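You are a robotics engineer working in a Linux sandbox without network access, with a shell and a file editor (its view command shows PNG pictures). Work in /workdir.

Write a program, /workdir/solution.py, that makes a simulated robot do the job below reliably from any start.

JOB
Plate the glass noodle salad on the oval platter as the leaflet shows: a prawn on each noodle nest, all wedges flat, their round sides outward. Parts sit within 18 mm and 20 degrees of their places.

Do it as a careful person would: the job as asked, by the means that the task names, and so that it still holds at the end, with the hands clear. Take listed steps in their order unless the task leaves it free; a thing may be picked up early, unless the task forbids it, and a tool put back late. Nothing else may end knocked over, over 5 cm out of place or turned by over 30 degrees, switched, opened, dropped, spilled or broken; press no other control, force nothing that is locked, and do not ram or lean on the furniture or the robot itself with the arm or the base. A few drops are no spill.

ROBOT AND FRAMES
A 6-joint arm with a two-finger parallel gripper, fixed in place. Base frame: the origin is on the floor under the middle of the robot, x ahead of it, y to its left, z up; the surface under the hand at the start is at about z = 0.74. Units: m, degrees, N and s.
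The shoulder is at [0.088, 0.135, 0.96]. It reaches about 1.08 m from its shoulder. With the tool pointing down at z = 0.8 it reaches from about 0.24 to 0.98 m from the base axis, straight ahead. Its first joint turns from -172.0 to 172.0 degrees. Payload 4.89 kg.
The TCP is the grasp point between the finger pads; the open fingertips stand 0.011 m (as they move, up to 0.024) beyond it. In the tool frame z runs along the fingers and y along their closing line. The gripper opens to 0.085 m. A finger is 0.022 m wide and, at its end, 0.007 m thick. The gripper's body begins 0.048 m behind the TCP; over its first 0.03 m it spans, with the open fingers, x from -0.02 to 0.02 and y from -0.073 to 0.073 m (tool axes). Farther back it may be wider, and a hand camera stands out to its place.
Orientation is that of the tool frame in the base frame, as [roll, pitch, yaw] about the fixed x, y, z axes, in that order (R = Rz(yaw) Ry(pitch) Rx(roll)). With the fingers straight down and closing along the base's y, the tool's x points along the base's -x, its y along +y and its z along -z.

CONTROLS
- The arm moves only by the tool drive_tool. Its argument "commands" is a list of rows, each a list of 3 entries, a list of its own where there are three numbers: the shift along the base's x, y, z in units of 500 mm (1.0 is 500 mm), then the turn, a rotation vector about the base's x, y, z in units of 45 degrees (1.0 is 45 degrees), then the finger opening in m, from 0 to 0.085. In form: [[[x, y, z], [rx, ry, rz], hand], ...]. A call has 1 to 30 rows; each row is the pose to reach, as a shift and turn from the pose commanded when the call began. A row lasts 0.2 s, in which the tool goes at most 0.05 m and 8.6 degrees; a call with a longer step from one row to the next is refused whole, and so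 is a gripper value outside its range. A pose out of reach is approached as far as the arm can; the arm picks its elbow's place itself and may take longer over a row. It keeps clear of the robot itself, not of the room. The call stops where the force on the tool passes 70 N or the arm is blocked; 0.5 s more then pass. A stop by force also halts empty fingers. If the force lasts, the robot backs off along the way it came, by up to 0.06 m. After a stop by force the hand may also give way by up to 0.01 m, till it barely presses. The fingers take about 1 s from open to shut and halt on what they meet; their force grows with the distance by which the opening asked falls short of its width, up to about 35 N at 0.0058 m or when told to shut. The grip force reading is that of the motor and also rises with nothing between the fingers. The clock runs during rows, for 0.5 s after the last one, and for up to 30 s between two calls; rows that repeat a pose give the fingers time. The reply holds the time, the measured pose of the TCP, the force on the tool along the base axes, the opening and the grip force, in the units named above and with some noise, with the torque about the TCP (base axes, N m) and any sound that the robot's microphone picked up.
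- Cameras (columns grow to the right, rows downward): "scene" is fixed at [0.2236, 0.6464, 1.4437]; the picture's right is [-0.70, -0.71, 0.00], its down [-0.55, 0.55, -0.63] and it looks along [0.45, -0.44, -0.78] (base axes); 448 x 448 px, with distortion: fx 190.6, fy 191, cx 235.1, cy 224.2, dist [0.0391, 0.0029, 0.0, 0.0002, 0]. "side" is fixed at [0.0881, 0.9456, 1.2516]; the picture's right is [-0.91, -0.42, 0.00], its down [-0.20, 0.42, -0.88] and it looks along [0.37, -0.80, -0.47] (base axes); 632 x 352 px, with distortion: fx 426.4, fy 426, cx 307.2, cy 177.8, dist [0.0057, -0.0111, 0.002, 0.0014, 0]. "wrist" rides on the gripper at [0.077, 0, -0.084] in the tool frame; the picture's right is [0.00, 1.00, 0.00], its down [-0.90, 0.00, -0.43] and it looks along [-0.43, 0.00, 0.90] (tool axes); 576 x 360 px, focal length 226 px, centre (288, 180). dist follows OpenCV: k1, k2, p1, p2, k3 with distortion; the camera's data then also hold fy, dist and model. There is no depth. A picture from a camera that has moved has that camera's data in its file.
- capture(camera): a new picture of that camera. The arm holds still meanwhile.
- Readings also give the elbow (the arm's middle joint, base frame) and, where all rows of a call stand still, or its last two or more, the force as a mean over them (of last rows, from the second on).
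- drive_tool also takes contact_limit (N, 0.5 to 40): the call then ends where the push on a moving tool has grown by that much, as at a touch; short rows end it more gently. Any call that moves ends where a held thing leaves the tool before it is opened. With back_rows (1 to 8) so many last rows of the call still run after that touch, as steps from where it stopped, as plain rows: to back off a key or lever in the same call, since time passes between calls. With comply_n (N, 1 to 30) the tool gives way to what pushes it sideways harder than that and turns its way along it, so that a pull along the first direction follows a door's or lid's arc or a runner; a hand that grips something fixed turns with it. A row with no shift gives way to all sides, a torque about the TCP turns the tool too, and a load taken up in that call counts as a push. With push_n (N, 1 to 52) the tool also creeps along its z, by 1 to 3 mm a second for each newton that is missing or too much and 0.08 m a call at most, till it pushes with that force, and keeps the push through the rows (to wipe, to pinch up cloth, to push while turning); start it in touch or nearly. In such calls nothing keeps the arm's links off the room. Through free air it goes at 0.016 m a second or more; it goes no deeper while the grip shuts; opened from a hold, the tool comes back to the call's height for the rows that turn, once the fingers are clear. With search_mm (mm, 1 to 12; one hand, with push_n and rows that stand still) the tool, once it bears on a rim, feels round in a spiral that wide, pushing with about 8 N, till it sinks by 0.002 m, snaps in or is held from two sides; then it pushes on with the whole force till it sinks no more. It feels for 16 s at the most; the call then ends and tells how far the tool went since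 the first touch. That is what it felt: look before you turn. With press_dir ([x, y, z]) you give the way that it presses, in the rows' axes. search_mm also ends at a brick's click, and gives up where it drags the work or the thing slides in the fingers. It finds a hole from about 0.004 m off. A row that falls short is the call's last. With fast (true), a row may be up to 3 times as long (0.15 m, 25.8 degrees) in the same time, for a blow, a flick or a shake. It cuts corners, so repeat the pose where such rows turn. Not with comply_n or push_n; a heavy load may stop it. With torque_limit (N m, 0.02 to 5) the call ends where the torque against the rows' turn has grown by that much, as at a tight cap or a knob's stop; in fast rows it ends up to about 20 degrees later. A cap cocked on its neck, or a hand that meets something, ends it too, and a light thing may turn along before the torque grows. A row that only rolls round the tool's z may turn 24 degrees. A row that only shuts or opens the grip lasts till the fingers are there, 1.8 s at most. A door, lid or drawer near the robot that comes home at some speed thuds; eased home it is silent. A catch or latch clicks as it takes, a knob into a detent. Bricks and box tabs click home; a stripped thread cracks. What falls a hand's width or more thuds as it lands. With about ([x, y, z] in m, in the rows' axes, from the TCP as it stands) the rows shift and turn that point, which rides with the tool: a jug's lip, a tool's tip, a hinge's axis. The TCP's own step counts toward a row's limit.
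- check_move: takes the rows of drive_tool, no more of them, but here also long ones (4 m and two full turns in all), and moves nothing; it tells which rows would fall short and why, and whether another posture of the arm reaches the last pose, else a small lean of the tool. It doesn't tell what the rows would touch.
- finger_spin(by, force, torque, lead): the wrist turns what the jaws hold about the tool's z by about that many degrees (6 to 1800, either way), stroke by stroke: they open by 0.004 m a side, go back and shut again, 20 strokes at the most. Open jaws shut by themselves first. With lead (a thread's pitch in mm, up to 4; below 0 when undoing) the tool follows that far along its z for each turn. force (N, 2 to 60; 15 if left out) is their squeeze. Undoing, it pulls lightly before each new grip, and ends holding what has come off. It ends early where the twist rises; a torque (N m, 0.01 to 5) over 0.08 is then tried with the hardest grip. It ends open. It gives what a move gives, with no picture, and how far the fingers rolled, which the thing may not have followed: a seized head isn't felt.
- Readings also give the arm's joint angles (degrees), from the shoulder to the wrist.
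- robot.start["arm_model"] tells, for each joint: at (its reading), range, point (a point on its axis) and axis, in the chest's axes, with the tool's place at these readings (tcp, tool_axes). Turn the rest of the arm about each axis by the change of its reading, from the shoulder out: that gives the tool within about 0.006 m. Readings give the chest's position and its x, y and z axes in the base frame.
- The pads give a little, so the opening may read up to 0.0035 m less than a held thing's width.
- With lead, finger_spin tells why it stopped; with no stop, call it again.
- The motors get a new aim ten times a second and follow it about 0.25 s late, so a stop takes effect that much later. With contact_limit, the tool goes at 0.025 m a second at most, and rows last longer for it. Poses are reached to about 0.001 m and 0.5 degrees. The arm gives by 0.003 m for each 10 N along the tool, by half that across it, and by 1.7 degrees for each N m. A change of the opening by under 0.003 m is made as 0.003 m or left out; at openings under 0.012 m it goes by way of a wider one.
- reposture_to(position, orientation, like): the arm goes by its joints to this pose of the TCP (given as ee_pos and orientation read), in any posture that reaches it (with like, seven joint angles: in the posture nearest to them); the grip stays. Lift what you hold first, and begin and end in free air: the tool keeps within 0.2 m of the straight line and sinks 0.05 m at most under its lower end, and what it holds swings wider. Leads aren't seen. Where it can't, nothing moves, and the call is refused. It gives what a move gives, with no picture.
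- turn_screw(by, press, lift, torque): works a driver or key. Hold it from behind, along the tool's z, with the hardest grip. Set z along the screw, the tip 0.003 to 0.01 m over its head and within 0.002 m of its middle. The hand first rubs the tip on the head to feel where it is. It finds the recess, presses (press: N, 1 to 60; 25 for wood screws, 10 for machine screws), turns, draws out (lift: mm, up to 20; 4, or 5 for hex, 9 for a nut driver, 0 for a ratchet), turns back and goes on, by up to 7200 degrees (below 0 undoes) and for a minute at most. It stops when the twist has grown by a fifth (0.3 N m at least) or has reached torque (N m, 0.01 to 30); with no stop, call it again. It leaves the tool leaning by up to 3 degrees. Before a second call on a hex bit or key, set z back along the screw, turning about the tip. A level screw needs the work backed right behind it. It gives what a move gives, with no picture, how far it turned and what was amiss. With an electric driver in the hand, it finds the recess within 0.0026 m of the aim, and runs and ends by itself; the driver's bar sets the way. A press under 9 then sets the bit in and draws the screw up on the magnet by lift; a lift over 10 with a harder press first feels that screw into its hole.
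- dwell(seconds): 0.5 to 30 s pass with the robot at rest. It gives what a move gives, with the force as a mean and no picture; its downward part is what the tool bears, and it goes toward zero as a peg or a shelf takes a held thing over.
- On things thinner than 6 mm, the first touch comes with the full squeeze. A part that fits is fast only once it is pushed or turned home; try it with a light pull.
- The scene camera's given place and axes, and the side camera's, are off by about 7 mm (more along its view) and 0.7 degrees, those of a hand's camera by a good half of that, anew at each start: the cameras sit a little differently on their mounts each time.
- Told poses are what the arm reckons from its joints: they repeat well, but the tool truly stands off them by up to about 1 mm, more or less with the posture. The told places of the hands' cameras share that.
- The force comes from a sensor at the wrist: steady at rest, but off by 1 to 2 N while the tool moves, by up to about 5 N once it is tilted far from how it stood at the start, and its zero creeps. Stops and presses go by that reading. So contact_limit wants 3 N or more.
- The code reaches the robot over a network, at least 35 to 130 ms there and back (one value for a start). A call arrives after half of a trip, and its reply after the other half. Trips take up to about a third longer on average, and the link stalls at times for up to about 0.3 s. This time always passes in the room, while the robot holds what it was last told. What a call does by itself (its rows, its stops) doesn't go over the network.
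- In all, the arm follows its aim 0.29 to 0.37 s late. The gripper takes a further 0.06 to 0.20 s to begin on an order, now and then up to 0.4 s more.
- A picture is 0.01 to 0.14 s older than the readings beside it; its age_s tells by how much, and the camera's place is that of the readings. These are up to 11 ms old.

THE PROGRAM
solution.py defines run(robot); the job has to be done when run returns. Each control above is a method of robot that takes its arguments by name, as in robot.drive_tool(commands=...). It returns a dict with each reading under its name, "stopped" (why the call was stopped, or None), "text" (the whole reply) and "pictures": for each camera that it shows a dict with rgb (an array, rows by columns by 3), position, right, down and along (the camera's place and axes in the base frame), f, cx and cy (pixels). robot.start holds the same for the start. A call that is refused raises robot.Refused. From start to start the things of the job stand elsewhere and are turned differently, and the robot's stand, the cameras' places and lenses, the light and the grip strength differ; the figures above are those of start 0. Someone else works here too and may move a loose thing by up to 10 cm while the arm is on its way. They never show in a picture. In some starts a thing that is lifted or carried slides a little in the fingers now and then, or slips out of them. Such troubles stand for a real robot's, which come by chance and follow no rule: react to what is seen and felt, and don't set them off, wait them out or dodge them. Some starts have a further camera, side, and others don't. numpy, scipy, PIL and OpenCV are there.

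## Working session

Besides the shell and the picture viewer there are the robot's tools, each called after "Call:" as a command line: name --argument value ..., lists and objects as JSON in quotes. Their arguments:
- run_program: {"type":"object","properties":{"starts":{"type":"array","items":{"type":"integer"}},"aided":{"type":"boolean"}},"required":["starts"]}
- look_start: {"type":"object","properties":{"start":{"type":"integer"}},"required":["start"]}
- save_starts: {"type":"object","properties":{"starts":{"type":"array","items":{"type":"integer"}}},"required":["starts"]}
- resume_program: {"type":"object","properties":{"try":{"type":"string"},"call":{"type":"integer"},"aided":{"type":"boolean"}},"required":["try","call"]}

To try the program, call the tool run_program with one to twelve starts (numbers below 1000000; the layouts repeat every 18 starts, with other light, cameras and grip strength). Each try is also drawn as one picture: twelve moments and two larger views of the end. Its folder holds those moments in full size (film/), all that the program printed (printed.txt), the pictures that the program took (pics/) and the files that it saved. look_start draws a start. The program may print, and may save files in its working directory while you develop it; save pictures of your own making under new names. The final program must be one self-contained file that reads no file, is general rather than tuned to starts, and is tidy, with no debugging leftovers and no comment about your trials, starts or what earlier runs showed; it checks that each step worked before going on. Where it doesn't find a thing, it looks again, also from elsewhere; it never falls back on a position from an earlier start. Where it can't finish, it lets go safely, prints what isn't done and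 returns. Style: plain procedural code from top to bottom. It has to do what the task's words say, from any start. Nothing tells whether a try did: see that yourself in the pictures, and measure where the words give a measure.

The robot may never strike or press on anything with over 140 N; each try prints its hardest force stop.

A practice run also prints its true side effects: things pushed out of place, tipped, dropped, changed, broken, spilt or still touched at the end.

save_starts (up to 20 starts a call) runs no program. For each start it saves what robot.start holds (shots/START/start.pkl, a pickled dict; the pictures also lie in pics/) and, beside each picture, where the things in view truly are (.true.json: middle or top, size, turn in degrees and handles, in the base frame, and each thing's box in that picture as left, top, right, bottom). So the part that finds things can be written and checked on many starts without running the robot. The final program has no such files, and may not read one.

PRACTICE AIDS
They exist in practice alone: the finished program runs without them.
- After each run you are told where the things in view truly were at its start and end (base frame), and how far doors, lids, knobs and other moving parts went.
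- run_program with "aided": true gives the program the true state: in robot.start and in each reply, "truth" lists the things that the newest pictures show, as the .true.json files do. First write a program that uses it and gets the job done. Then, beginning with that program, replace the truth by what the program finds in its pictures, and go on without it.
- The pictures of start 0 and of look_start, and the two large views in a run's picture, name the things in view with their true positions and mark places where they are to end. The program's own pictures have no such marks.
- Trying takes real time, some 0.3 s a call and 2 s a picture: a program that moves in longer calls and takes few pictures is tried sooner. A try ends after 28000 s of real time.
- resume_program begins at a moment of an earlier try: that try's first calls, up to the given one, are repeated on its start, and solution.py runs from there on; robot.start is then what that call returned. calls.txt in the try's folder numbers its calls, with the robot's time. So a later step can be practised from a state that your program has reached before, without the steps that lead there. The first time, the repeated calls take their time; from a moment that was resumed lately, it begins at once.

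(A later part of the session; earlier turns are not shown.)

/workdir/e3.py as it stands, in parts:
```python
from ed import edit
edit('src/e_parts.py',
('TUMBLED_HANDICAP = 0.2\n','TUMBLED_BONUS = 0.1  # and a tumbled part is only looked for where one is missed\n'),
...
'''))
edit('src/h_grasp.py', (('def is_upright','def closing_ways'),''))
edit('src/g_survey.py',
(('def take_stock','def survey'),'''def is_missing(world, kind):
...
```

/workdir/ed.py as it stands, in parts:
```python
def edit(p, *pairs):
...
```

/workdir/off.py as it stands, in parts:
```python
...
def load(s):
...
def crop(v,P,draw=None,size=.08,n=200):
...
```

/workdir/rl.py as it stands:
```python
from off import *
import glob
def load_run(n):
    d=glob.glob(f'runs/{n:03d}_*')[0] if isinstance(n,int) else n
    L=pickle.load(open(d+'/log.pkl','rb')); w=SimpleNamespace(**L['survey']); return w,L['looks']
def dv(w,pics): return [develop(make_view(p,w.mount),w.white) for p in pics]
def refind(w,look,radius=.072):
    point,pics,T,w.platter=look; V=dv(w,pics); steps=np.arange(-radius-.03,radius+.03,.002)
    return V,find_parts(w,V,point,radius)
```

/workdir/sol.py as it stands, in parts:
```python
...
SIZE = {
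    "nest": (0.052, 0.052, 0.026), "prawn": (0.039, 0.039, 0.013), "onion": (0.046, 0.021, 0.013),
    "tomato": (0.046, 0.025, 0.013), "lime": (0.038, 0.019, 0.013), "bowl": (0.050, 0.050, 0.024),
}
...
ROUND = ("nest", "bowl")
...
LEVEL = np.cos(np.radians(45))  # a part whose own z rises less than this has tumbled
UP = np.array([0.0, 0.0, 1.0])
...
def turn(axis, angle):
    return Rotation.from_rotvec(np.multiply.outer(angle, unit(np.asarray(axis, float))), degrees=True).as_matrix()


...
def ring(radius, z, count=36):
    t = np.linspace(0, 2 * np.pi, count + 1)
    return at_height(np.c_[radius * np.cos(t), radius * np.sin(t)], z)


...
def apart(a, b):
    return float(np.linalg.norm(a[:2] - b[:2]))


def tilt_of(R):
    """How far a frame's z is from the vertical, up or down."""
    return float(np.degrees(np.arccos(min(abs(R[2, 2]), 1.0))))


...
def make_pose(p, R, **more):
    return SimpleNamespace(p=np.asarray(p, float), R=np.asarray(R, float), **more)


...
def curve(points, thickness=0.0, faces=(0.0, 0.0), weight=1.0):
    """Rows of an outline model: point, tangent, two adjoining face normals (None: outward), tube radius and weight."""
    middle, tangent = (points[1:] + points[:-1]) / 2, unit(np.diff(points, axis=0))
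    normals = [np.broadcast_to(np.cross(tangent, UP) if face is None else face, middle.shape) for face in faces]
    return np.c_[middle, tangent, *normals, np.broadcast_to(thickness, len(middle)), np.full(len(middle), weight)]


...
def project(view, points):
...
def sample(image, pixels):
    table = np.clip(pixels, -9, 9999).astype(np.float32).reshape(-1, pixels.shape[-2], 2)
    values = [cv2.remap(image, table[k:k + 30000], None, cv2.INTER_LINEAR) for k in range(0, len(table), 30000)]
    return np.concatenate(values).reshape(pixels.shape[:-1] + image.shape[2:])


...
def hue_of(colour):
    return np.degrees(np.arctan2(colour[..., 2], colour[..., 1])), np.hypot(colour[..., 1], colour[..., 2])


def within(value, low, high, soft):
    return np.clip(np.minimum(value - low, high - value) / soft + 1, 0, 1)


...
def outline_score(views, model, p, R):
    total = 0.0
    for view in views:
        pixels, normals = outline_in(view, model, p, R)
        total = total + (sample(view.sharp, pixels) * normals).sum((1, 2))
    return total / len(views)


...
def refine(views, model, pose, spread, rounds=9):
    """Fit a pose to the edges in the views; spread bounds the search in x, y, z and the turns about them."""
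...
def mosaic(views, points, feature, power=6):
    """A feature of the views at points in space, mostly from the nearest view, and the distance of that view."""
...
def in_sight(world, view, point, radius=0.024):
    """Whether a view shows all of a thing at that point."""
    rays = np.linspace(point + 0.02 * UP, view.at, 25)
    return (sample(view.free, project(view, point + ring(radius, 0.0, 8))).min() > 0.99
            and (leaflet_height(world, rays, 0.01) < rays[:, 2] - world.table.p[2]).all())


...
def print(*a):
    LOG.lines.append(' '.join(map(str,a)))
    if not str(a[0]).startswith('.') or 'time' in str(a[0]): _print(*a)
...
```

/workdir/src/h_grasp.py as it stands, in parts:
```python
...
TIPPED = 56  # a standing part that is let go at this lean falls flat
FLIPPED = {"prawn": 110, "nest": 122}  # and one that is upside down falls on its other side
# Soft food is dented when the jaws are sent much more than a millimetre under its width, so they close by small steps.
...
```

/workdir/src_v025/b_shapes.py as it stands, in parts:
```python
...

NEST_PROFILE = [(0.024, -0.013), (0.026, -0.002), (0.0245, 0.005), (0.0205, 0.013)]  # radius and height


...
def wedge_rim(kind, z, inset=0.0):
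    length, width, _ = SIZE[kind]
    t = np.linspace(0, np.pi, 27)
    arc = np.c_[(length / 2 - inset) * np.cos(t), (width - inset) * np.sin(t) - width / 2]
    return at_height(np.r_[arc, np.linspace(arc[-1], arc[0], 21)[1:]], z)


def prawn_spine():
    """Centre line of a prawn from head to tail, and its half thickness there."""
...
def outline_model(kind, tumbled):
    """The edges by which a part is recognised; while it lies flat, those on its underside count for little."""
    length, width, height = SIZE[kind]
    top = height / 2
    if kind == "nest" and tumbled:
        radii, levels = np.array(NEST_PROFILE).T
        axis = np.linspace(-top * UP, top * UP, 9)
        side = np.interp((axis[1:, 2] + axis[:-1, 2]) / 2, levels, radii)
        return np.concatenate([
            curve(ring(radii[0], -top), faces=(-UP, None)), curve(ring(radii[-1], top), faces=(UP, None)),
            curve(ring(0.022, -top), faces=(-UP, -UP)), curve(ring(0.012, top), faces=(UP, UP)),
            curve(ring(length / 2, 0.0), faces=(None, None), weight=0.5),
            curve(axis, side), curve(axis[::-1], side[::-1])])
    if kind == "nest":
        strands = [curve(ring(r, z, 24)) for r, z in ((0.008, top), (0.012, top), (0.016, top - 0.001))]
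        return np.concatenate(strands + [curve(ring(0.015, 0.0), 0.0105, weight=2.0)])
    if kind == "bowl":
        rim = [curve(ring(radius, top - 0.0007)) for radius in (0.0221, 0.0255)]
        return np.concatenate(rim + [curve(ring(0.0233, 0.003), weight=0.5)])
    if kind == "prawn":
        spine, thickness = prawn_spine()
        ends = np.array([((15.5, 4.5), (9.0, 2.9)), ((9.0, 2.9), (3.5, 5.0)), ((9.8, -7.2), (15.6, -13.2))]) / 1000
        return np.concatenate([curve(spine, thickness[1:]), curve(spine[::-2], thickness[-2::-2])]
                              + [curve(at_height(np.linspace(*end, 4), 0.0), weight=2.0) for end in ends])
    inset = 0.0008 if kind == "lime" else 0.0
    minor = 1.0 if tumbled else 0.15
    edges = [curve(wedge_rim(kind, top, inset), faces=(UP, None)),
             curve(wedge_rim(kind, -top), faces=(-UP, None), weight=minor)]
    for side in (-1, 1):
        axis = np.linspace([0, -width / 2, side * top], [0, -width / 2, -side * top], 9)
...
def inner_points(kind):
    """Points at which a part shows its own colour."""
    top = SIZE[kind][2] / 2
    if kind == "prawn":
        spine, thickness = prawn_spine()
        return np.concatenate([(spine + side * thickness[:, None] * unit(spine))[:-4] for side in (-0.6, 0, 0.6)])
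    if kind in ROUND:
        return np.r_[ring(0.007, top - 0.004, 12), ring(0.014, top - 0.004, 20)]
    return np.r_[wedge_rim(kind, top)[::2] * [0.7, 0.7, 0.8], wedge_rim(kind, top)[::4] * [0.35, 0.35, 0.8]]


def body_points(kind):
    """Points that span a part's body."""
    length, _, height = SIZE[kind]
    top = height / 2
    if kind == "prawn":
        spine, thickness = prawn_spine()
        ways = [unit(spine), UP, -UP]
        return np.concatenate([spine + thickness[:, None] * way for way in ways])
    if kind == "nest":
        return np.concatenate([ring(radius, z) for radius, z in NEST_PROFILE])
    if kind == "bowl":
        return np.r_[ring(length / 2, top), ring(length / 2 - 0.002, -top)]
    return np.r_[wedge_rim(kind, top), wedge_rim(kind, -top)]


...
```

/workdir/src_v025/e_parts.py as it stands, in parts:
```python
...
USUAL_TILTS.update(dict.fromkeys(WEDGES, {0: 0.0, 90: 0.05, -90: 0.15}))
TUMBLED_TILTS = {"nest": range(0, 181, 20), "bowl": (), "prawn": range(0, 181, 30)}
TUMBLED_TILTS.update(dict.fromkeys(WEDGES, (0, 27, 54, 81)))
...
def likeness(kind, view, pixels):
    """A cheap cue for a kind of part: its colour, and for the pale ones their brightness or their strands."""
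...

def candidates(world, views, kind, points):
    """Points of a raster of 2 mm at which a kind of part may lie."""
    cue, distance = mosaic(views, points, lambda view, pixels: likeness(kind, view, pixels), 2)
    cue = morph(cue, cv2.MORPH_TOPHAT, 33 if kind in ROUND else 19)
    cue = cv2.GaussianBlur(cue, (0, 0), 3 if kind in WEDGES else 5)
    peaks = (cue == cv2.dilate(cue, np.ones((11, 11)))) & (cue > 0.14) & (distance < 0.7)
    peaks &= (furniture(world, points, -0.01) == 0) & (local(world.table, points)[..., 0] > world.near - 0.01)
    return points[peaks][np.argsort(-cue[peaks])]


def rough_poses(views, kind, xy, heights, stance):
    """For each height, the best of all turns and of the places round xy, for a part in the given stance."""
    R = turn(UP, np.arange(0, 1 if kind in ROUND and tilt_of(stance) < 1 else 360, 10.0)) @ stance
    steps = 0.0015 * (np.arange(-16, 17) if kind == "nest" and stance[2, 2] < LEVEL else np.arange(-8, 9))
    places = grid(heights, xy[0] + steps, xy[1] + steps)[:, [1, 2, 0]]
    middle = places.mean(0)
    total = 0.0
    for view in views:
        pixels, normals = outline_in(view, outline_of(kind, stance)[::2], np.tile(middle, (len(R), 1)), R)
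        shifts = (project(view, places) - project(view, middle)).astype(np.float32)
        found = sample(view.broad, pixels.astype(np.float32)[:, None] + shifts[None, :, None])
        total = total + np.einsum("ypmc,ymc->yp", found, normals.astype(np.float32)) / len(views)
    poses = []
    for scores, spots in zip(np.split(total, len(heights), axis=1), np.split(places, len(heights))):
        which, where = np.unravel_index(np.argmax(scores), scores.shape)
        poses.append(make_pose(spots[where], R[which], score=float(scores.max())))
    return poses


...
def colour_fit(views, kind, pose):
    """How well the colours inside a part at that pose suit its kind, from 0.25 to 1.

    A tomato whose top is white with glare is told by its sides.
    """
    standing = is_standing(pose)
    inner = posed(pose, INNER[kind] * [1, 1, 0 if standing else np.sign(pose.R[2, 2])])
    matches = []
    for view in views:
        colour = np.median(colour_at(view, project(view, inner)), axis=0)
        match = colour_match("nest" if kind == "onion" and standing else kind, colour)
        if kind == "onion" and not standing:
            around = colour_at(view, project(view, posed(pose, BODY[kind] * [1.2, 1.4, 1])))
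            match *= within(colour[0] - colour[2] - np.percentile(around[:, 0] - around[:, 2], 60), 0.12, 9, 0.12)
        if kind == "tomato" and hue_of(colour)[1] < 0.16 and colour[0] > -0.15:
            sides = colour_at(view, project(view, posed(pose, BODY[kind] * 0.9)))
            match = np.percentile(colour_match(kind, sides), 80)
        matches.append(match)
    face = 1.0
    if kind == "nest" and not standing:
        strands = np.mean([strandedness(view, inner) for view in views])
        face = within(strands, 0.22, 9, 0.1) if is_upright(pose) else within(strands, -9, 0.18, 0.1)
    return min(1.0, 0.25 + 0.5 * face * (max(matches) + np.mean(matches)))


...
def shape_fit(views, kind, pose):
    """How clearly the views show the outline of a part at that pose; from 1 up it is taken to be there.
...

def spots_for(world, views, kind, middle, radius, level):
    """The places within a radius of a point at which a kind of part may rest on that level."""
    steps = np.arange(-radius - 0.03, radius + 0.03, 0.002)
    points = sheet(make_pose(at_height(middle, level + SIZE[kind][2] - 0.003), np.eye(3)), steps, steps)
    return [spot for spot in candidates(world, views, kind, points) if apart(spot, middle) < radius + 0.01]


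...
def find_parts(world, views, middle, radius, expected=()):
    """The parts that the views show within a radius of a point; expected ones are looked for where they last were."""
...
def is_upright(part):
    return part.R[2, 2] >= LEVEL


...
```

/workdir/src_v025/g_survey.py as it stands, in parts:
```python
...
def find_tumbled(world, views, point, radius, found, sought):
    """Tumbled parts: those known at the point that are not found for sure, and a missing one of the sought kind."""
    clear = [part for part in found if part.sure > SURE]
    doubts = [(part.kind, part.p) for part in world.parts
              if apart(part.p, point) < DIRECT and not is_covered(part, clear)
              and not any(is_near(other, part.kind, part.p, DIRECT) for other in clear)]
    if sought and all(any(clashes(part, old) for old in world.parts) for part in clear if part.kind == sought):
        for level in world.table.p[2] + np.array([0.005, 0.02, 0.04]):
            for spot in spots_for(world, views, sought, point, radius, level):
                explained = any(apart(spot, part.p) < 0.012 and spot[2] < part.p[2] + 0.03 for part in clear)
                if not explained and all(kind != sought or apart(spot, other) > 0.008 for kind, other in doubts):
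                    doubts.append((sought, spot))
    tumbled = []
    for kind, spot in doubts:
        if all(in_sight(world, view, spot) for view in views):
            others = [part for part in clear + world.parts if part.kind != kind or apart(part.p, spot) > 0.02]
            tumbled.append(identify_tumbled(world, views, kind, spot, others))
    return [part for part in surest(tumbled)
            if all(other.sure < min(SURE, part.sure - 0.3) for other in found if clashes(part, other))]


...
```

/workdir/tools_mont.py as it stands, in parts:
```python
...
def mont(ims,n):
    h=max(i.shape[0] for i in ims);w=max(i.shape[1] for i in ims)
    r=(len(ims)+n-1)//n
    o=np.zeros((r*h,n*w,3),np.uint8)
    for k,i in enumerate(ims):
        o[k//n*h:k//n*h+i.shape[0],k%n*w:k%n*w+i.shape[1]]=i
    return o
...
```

View /workdir/pics/a.png

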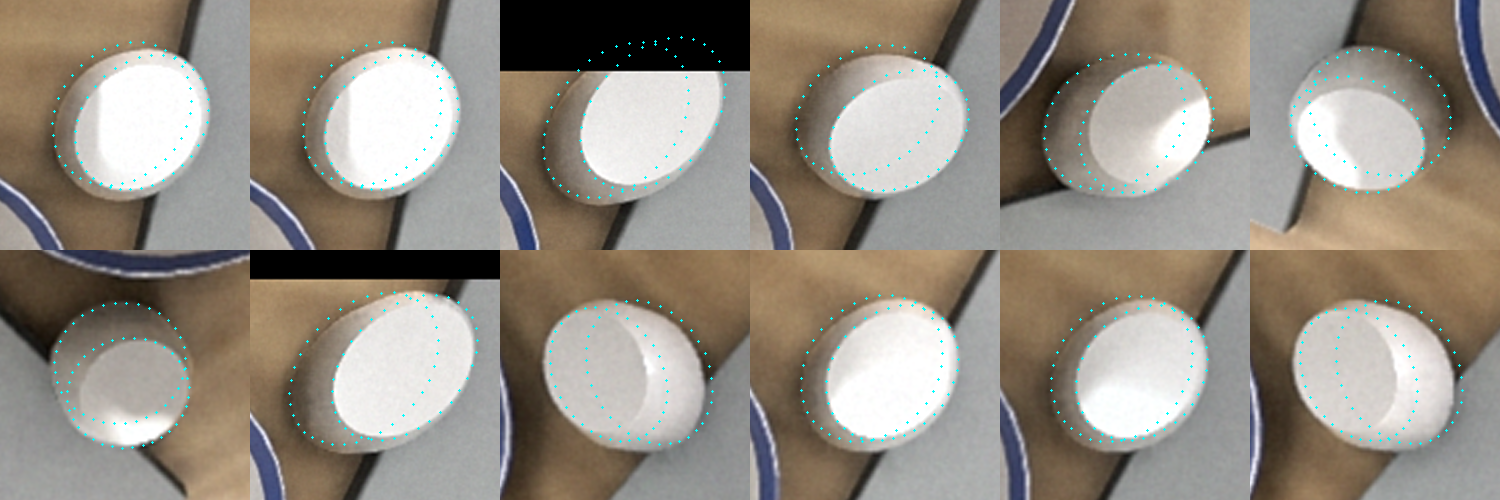

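```bash
cd /workdir && export OMP_NUM_THREADS=1 OPENBLAS_NUM_THREADS=1; cat > t60.py <<'EOF'
from rl import *
w,L=load_run('runs/033_start236')
P=np.array([.405,.263,.754]); rows=[]
for i,(pt,pics,T,pl) in enumerate(L):
    if i<33: continue
    for k,v in enumerate(dv(w,pics)):
        if in_sight(w,v,P) and sample(v.free,project(v,P+ring(.035,0,8))).min()>.9: rows.append((np.linalg.norm(v.at-P),i,k,v))
rows.sort(key=lambda r:r[0]); V=[]
for r in rows:
    if all(np.linalg.norm(r[3].at-v.at)>.03 for v in V): V.append(r[3])
V=V[:12]; print([round(np.linalg.norm(v.at-P),2) for v in V])
best=None
for rb in np.arange(.017,.0221,.0005):
    f=refine(V,curve(ring(rb,0.),faces=(UP,UP)),make_pose([.4035,.2618,.7667],np.eye(3)),[.002,.002,.003,8,8,0],22)
    print(round(rb,4),round(f.score,3),np.round(f.p,4),round(tilt_of(f.R),1))
    if best is None or f.score>best[0].score: best=(f,rb)
f,rb=best
for h in (.006,.012,.018,.022,.024):
    print(h,[round(float(outline_score(V,curve(ring(r,-h),faces=(None,None))*[1,1,1,1,1,1,0,0,0,0,0,0,1,1],f.p[None],f.R[None])[0]),2) for r in np.arange(.021,.0271,.001)])
ims=[]
for v in V[:12]:
    ims.append(crop(v,f.p-.012*UP,(np.concatenate([curve(ring(rb,0.)),curve(ring(.025,-.024))]),f),.09,250))
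cv2.imwrite('pics/a.png',mont(ims,6)); pickle.dump((f,rb),open('data/cup.pkl','wb'))
EOF
python3 t60.py
```

```text
[np.float64(0.2), np.float64(0.2), np.float64(0.23), np.float64(0.26), np.float64(0.26), np.float64(0.26), np.float64(0.27), np.float64(0.38)]
0.017 0.268 [0.4043 0.2619 0.7739] 2.5
0.0175 0.365 [0.4056 0.2562 0.7728] 25.4
0.018 0.405 [0.4054 0.2572 0.7717] 20.7
0.0185 0.475 [0.4049 0.2579 0.771 ] 17.9
0.019 0.571 [0.4045 0.2587 0.7703] 15.1
0.0195 0.566 [0.4044 0.2591 0.7699] 13.0
0.02 0.503 [0.4042 0.2598 0.7692] 10.4
0.0205 0.47 [0.4039 0.2605 0.7686] 8.9
0.021 0.46 [0.4035 0.2611 0.7681] 7.9
0.0215 0.462 [0.4032 0.2616 0.7673] 7.0
0.022 0.469 [0.4032 0.2622 0.7664] 5.1
0.006 [0.18, 0.23, 0.34, 0.35, 0.2, 0.11, 0.06]
0.012 [0.13, 0.16, 0.16, 0.29, 0.4, 0.2, 0.08]
0.018 [0.12, 0.13, 0.13, 0.16, 0.29, 0.28, 0.17]
0.022 [0.1, 0.09, 0.09, 0.14, 0.3, 0.3, 0.21]
0.024 [0.09, 0.08, 0.08, 0.16, 0.34, 0.28, 0.17]
```

View /workdir/pics/a.png

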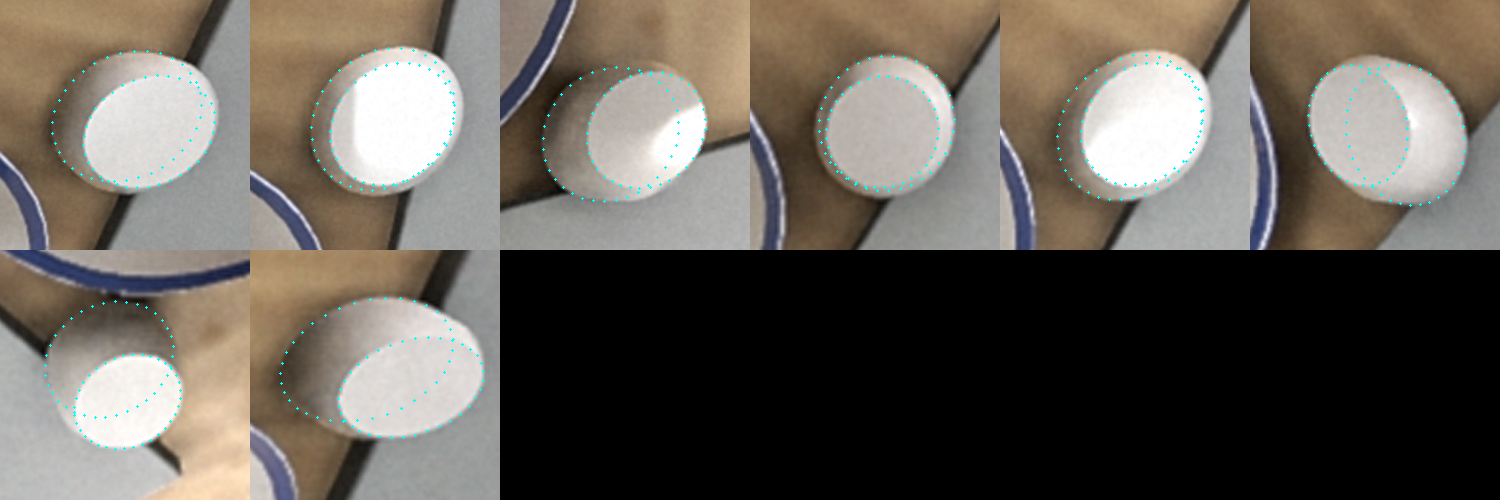

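```bash
cd /workdir && export OMP_NUM_THREADS=1 OPENBLAS_NUM_THREADS=1; python3 - <<'EOF'
from ed import edit
edit('src/b_shapes.py',
('''NEST_PROFILE = [(0.024, -0.013), (0.026, -0.002), (0.0245, 0.005), (0.0205, 0.013)]  # radius and height
''','''# Radii and heights of the round parts, from the foot up.
PROFILE = {"nest": [(0.024, -0.013), (0.026, -0.002), (0.0245, 0.005), (0.0205, 0.013)],
           "bowl": [(0.0192, -0.012), (0.0228, -0.006), (0.025, 0.001), (0.025, 0.012)]}
'''),
('''    if kind == "nest" and tumbled:
        radii, levels = np.array(NEST_PROFILE).T
        axis = np.linspace(-top * UP, top * UP, 9)
        side = np.interp((axis[1:, 2] + axis[:-1, 2]) / 2, levels, radii)
        return np.concatenate([
            curve(ring(radii[0], -top), faces=(-UP, None)), curve(ring(radii[-1], top), faces=(UP, None)),
            curve(ring(0.022, -top), faces=(-UP, -UP)), curve(ring(0.012, top), faces=(UP, UP)),
            curve(ring(length / 2, 0.0), faces=(None, None), weight=0.5),
            curve(axis, side), curve(axis[::-1], side[::-1])])
''','''    if kind in ROUND and tumbled:
        radii, levels = np.array(PROFILE[kind]).T
        axis = np.linspace(-top * UP, top * UP, 9)
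        side = np.interp((axis[1:, 2] + axis[:-1, 2]) / 2, levels, radii)
        edges = [curve(ring(radii[0], -top), faces=(-UP, None)), curve(ring(radii[-1], top), faces=(UP, None)),
                 curve(axis, side), curve(axis[::-1], side[::-1])]
        if kind == "bowl":
            far_side = curve(ring(0.0075, 0.001)[::-1], 0.0175, faces=(None, None))
            return np.concatenate(edges + [far_side, curve(ring(0.0221, top), faces=(UP, UP))])
        return np.concatenate(edges + [curve(ring(0.022, -top), faces=(-UP, -UP)), curve(ring(0.012, top), faces=(UP, UP)),
                                       curve(ring(length / 2, 0.0), faces=(None, None), weight=0.5)])
'''),
('''    length, _, height = SIZE[kind]
    top = height / 2
    if kind == "prawn":
        spine, thickness = prawn_spine()
        ways''','''    if kind == "prawn":
        spine, thickness = prawn_spine()
        ways'''),
('''    if kind == "nest":
        return np.concatenate([ring(radius, z) for radius, z in NEST_PROFILE])
    if kind == "bowl":
        return np.r_[ring(length / 2, top), ring(length / 2 - 0.002, -top)]
    return np.r_[wedge_rim(kind, top), wedge_rim(kind, -top)]
''','''    if kind in ROUND:
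        return np.concatenate([ring(radius, z) for radius, z in PROFILE[kind]])
    return np.concatenate([wedge_rim(kind, side * SIZE[kind][2] / 2) for side in (1, -1)])
'''))
edit('src/e_parts.py',
('''TUMBLED_TILTS = {"nest": range(0, 181, 20), "bowl": (), "prawn": range(0, 181, 30)}''','''TUMBLED_TILTS = {"nest": range(0, 181, 20), "bowl": range(0, 181, 15), "prawn": range(0, 181, 30)}'''),
('''def candidates(world, views, kind, points):
    """Points of a raster of 2 mm at which a kind of part may lie."""
    cue, distance = mosaic(views, points, lambda view, pixels: likeness(kind, view, pixels), 2)
''','''def candidates(world, views, kind, points, white):
    """Points of a raster of 2 mm at which a kind of part may lie, in its own colour or as white as an onion."""
    cue, distance = mosaic(views, points, lambda view, pixels: likeness("onion" if white else kind, view, pixels), 2)
'''),
('''def spots_for(world, views, kind, middle, radius, level):''','''def spots_for(world, views, kind, middle, radius, level, white=False):'''),
('''candidates(world, views, kind, points) if''','''candidates(world, views, kind, points, white) if'''),
('''np.arange(-16, 17) if kind == "nest" and stance[2, 2] < LEVEL''','''np.arange(-16, 17) if kind in ROUND and stance[2, 2] < LEVEL'''),
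('''        if kind == "tomato" and hue_of(colour)[1] < 0.16''','''        if kind == "bowl" and not is_upright(pose):
            match = max(match * standing, within(hue_of(colour)[1], 0, 0.15, 0.1))
        if kind == "tomato" and hue_of(colour)[1] < 0.16'''))
edit('src/g_survey.py',
('''            for spot in spots_for(world, views, sought, point, radius, level):
''','''            spots = spots_for(world, views, sought, point, radius, level)
            for spot in spots + (spots_for(world, views, sought, point, radius, level, True) if sought == "bowl" else []):
'''))
edit('src/h_grasp.py',('FLIPPED = {"prawn": 110, "nest": 122}','FLIPPED = {"prawn": 110, "nest": 122, "bowl": 122}'))
EOF
./build.sh; cat > t61.py <<'EOF'
from rl import *
w,L=load_run('runs/033_start236')
f,rb=pickle.load(open('data/cup.pkl','rb')); T=make_pose(f.p-.012*f.R[:,2],f.R@turn([1,0,0],180)); print(T.p)
w.parts=[]
for i,(pt,pics,_,w.platter) in enumerate(L):
    if i<33 or i>75: continue
    V=dv(w,pics); radius=.02+.8*(.065 if i==32 else .09 if i<47 else .15)
    t=time.time(); found=find_parts(w,V,pt,radius); w.parts=[q for q in found if q.sure>1]
    r=find_tumbled(w,V,pt,radius,found,'bowl')
    vis=all(in_sight(w,v,T.p) for v in V)
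    print(i,round(apart(pt,T.p),3),round(radius,3),vis and round(shape_fit(V,'bowl',T),2),[(q.kind,np.round((q.p-T.p)*1e3).tolist(),round(np.degrees(np.arccos(q.R[:,2]@T.R[:,2]))),round(float(q.sure),2)) for q in r],round(time.time()-t,1),flush=True)
EOF
timeout 570 python3 t61.py
```

```text
[0.4043943  0.26180264 0.75876095]
33 0.121 0.092 1.4 [] 21.4
34 0.173 0.092 False [('bowl', [63.0, -103.0, 13.0], 61, 0.79)] 30.5
35 0.249 0.092 False [('bowl', [68.0, -216.0, 26.0], 56, 0.71)] 19.8
36 0.332 0.092 False [] 1.0
37 0.418 0.092 False [] 3.7
38 0.506 0.092 False [] 2.0
39 0.595 0.092 False [] 2.0
40 0.121 0.092 False [('bowl', [72.0, -97.0, 15.0], 129, 0.78)] 17.9
41 0.103 0.092 False [] 9.8
42 0.163 0.092 False [] 10.0
43 0.193 0.092 False [('bowl', [56.0, -164.0, 27.0], 75, 0.71)] 22.6
44 0.231 0.092 False [('bowl', [157.0, -148.0, 11.0], 33, 0.72)] 9.6
45 0.29 0.092 False [] 1.1
46 0.316 0.092 False [] 0.8
47 0.679 0.14 False [('bowl', [-127.0, -708.0, 5.0], 96, 0.71)] 13.2
48 0.479 0.14 False [] 3.9
49 0.28 0.14 False [('bowl', [67.0, -259.0, 11.0], 87, 0.95)] 17.3
50 0.087 0.14 False [('bowl', [0.0, 0.0, -1.0], 2, 1.6), ('bowl', [58.0, -196.0, 13.0], 61, 0.82)] 17.8
51 0.129 0.14 False [] 16.7
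52 0.325 0.14 False [] 10.3
53 0.685 0.14 False [] 5.8
54 0.488 0.14 False [] 11.6
55 0.295 0.14 False [('bowl', [98.0, -247.0, 48.0], 88, 0.8)] 24.8
56 0.126 0.14 False [('bowl', [150.0, -89.0, 14.0], 65, 0.75)] 30.6
57 0.158 0.14 False [] 9.6
58 0.338 0.14 False [] 8.9
59 0.718 0.14 False [] 9.0
60 0.534 0.14 False [] 13.7
61 0.366 0.14 False [] 12.1
62 0.252 0.14 False [] 12.3
63 0.269 0.14 False [] 9.0
64 0.402 0.14 False [('bowl', [216.0, 207.0, 15.0], 133, 0.9)] 7.0
65 0.776 0.14 False [] 2.5
66 0.61 0.14 False [] 11.1
67 0.47 0.14 False [] 0.3
68 0.387 0.14 False [] 0.5
69 0.399 0.14 False [] 10.3
70 0.498 0.14 False [] 8.9
71 0.854 0.14 False [] 33.6
72 0.705 0.14 False [] 6.8
73 0.589 0.14 False [] 0.1
74 0.525 0.14 False [] 0.1
75 0.534 0.14 False [] 11.2
```

```bash
cd /workdir && ls && wc -l src/* && cat build.sh final.sh && diff -r src_v025 src
```

```text
build.sh
chk.py
data
dev.py
e1.py
e2.py
e3.py
ed.py
ends.py
exp
final.py
final.sh
lib0.py
o1.txt
o2.txt
off.py
pics
rl.py
runs
shots
sol.py
sol_old.py
solution.py
src
src_v008
src_v010
src_v012
src_v014
src_v016
src_v017
src_v019
src_v020
src_v021
src_v022
src_v023
src_v024
src_v025
start0
t1.py
t10.py
t11.py
t12.py
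t13.py
t14.py
t15.py
t16.py
t17.py
t18.py
t19.py
t2.py
t20.py
t21.py
t22.py
t23.py
t24.py
t25.py
t26.py
t27.py
t28.py
t29.py
t3.py
t30.py
t31.py
t32.py
t33.py
t34.py
t35.py
t36.py
t37.py
t38.py
t39.py
t4.py
t40.py
t41.py
t42.py
t43.py
t44.py
t45.py
t46.py
t47.py
t48.py
t49.py
t5.py
t50.py
t51.py
t52.py
t53.py
t54.py
t55.py
t56.py
t57.py
t58.py
t59.py
t6.py
t60.py
t61.py
t7.py
t8.py
t9.py
tools_mont.py
tr.sh
  120 src/a_head.py
  107 src/b_shapes.py
  138 src/c_views.py
  217 src/d_room.py
  293 src/e_parts.py
  222 src/f_arm.py
  256 src/g_survey.py
  229 src/h_grasp.py
  364 src/i_main.py
   49 src/z_trace.py
 1995 total
#!/bin/sh
cd /workdir; cat src/*.py > sol.py; cp sol.py solution.py
#!/bin/sh
# the clean program: no traces
cd /workdir; cat src/[a-i]*.py | grep -v -E '^\s*trace(_[a-z]+)?\(' > final.py; cp final.py solution.py
diff -r src_v025/b_shapes.py src/b_shapes.py
3c3,5
< NEST_PROFILE = [(0.024, -0.013), (0.026, -0.002), (0.0245, 0.005), (0.0205, 0.013)]  # radius and height
---
> # Radii and heights of the round parts, from the foot up.
> PROFILE = {"nest": [(0.024, -0.013), (0.026, -0.002), (0.0245, 0.005), (0.0205, 0.013)],
>            "bowl": [(0.0192, -0.012), (0.0228, -0.006), (0.025, 0.001), (0.025, 0.012)]}
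33,34c35,36
<     if kind == "nest" and tumbled:
<         radii, levels = np.array(NEST_PROFILE).T
---
>     if kind in ROUND and tumbled:
>         radii, levels = np.array(PROFILE[kind]).T
37,41c39,45
<         return np.concatenate([
<             curve(ring(radii[0], -top), faces=(-UP, None)), curve(ring(radii[-1], top), faces=(UP, None)),
<             curve(ring(0.022, -top), faces=(-UP, -UP)), curve(ring(0.012, top), faces=(UP, UP)),
<             curve(ring(length / 2, 0.0), faces=(None, None), weight=0.5),
<             curve(axis, side), curve(axis[::-1], side[::-1])])
---
>         edges = [curve(ring(radii[0], -top), faces=(-UP, None)), curve(ring(radii[-1], top), faces=(UP, None)),
>                  curve(axis, side), curve(axis[::-1], side[::-1])]
>         if kind == "bowl":
>             far_side = curve(ring(0.0075, 0.001)[::-1], 0.0175, faces=(None, None))
>             return np.concatenate(edges + [far_side, curve(ring(0.0221, top), faces=(UP, UP))])
>         return np.concatenate(edges + [curve(ring(0.022, -top), faces=(-UP, -UP)), curve(ring(0.012, top), faces=(UP, UP)),
>                                        curve(ring(length / 2, 0.0), faces=(None, None), weight=0.5)])
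79,80d82
<     length, _, height = SIZE[kind]
<     top = height / 2
85,89c87,89
<     if kind == "nest":
<         return np.concatenate([ring(radius, z) for radius, z in NEST_PROFILE])
<     if kind == "bowl":
<         return np.r_[ring(length / 2, top), ring(length / 2 - 0.002, -top)]
<     return np.r_[wedge_rim(kind, top), wedge_rim(kind, -top)]
---
>     if kind in ROUND:
>         return np.concatenate([ring(radius, z) for radius, z in PROFILE[kind]])
>     return np.concatenate([wedge_rim(kind, side * SIZE[kind][2] / 2) for side in (1, -1)])
diff -r src_v025/e_parts.py src/e_parts.py
13c13
< TUMBLED_TILTS = {"nest": range(0, 181, 20), "bowl": (), "prawn": range(0, 181, 30)}
---
> TUMBLED_TILTS = {"nest": range(0, 181, 20), "bowl": range(0, 181, 15), "prawn": range(0, 181, 30)}
54,56c54,56
< def candidates(world, views, kind, points):
<     """Points of a raster of 2 mm at which a kind of part may lie."""
<     cue, distance = mosaic(views, points, lambda view, pixels: likeness(kind, view, pixels), 2)
---
> def candidates(world, views, kind, points, white):
>     """Points of a raster of 2 mm at which a kind of part may lie, in its own colour or as white as an onion."""
>     cue, distance = mosaic(views, points, lambda view, pixels: likeness("onion" if white else kind, view, pixels), 2)
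67c67
<     steps = 0.0015 * (np.arange(-16, 17) if kind == "nest" and stance[2, 2] < LEVEL else np.arange(-8, 9))
---
>     steps = 0.0015 * (np.arange(-16, 17) if kind in ROUND and stance[2, 2] < LEVEL else np.arange(-8, 9))
143a144,145
>         if kind == "bowl" and not is_upright(pose):
>             match = max(match * standing, within(hue_of(colour)[1], 0, 0.15, 0.1))
231c233
< def spots_for(world, views, kind, middle, radius, level):
---
> def spots_for(world, views, kind, middle, radius, level, white=False):
235c237
<     return [spot for spot in candidates(world, views, kind, points) if apart(spot, middle) < radius + 0.01]
---
>     return [spot for spot in candidates(world, views, kind, points, white) if apart(spot, middle) < radius + 0.01]
diff -r src_v025/g_survey.py src/g_survey.py
142c142,143
<             for spot in spots_for(world, views, sought, point, radius, level):
---
>             spots = spots_for(world, views, sought, point, radius, level)
>             for spot in spots + (spots_for(world, views, sought, point, radius, level, True) if sought == "bowl" else []):
diff -r src_v025/h_grasp.py src/h_grasp.py
8c8
< FLIPPED = {"prawn": 110, "nest": 122}  # and one that is upside down falls on its other side
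---
> FLIPPED = {"prawn": 110, "nest": 122, "bowl": 122}  # and one that is upside down falls on its other side
```

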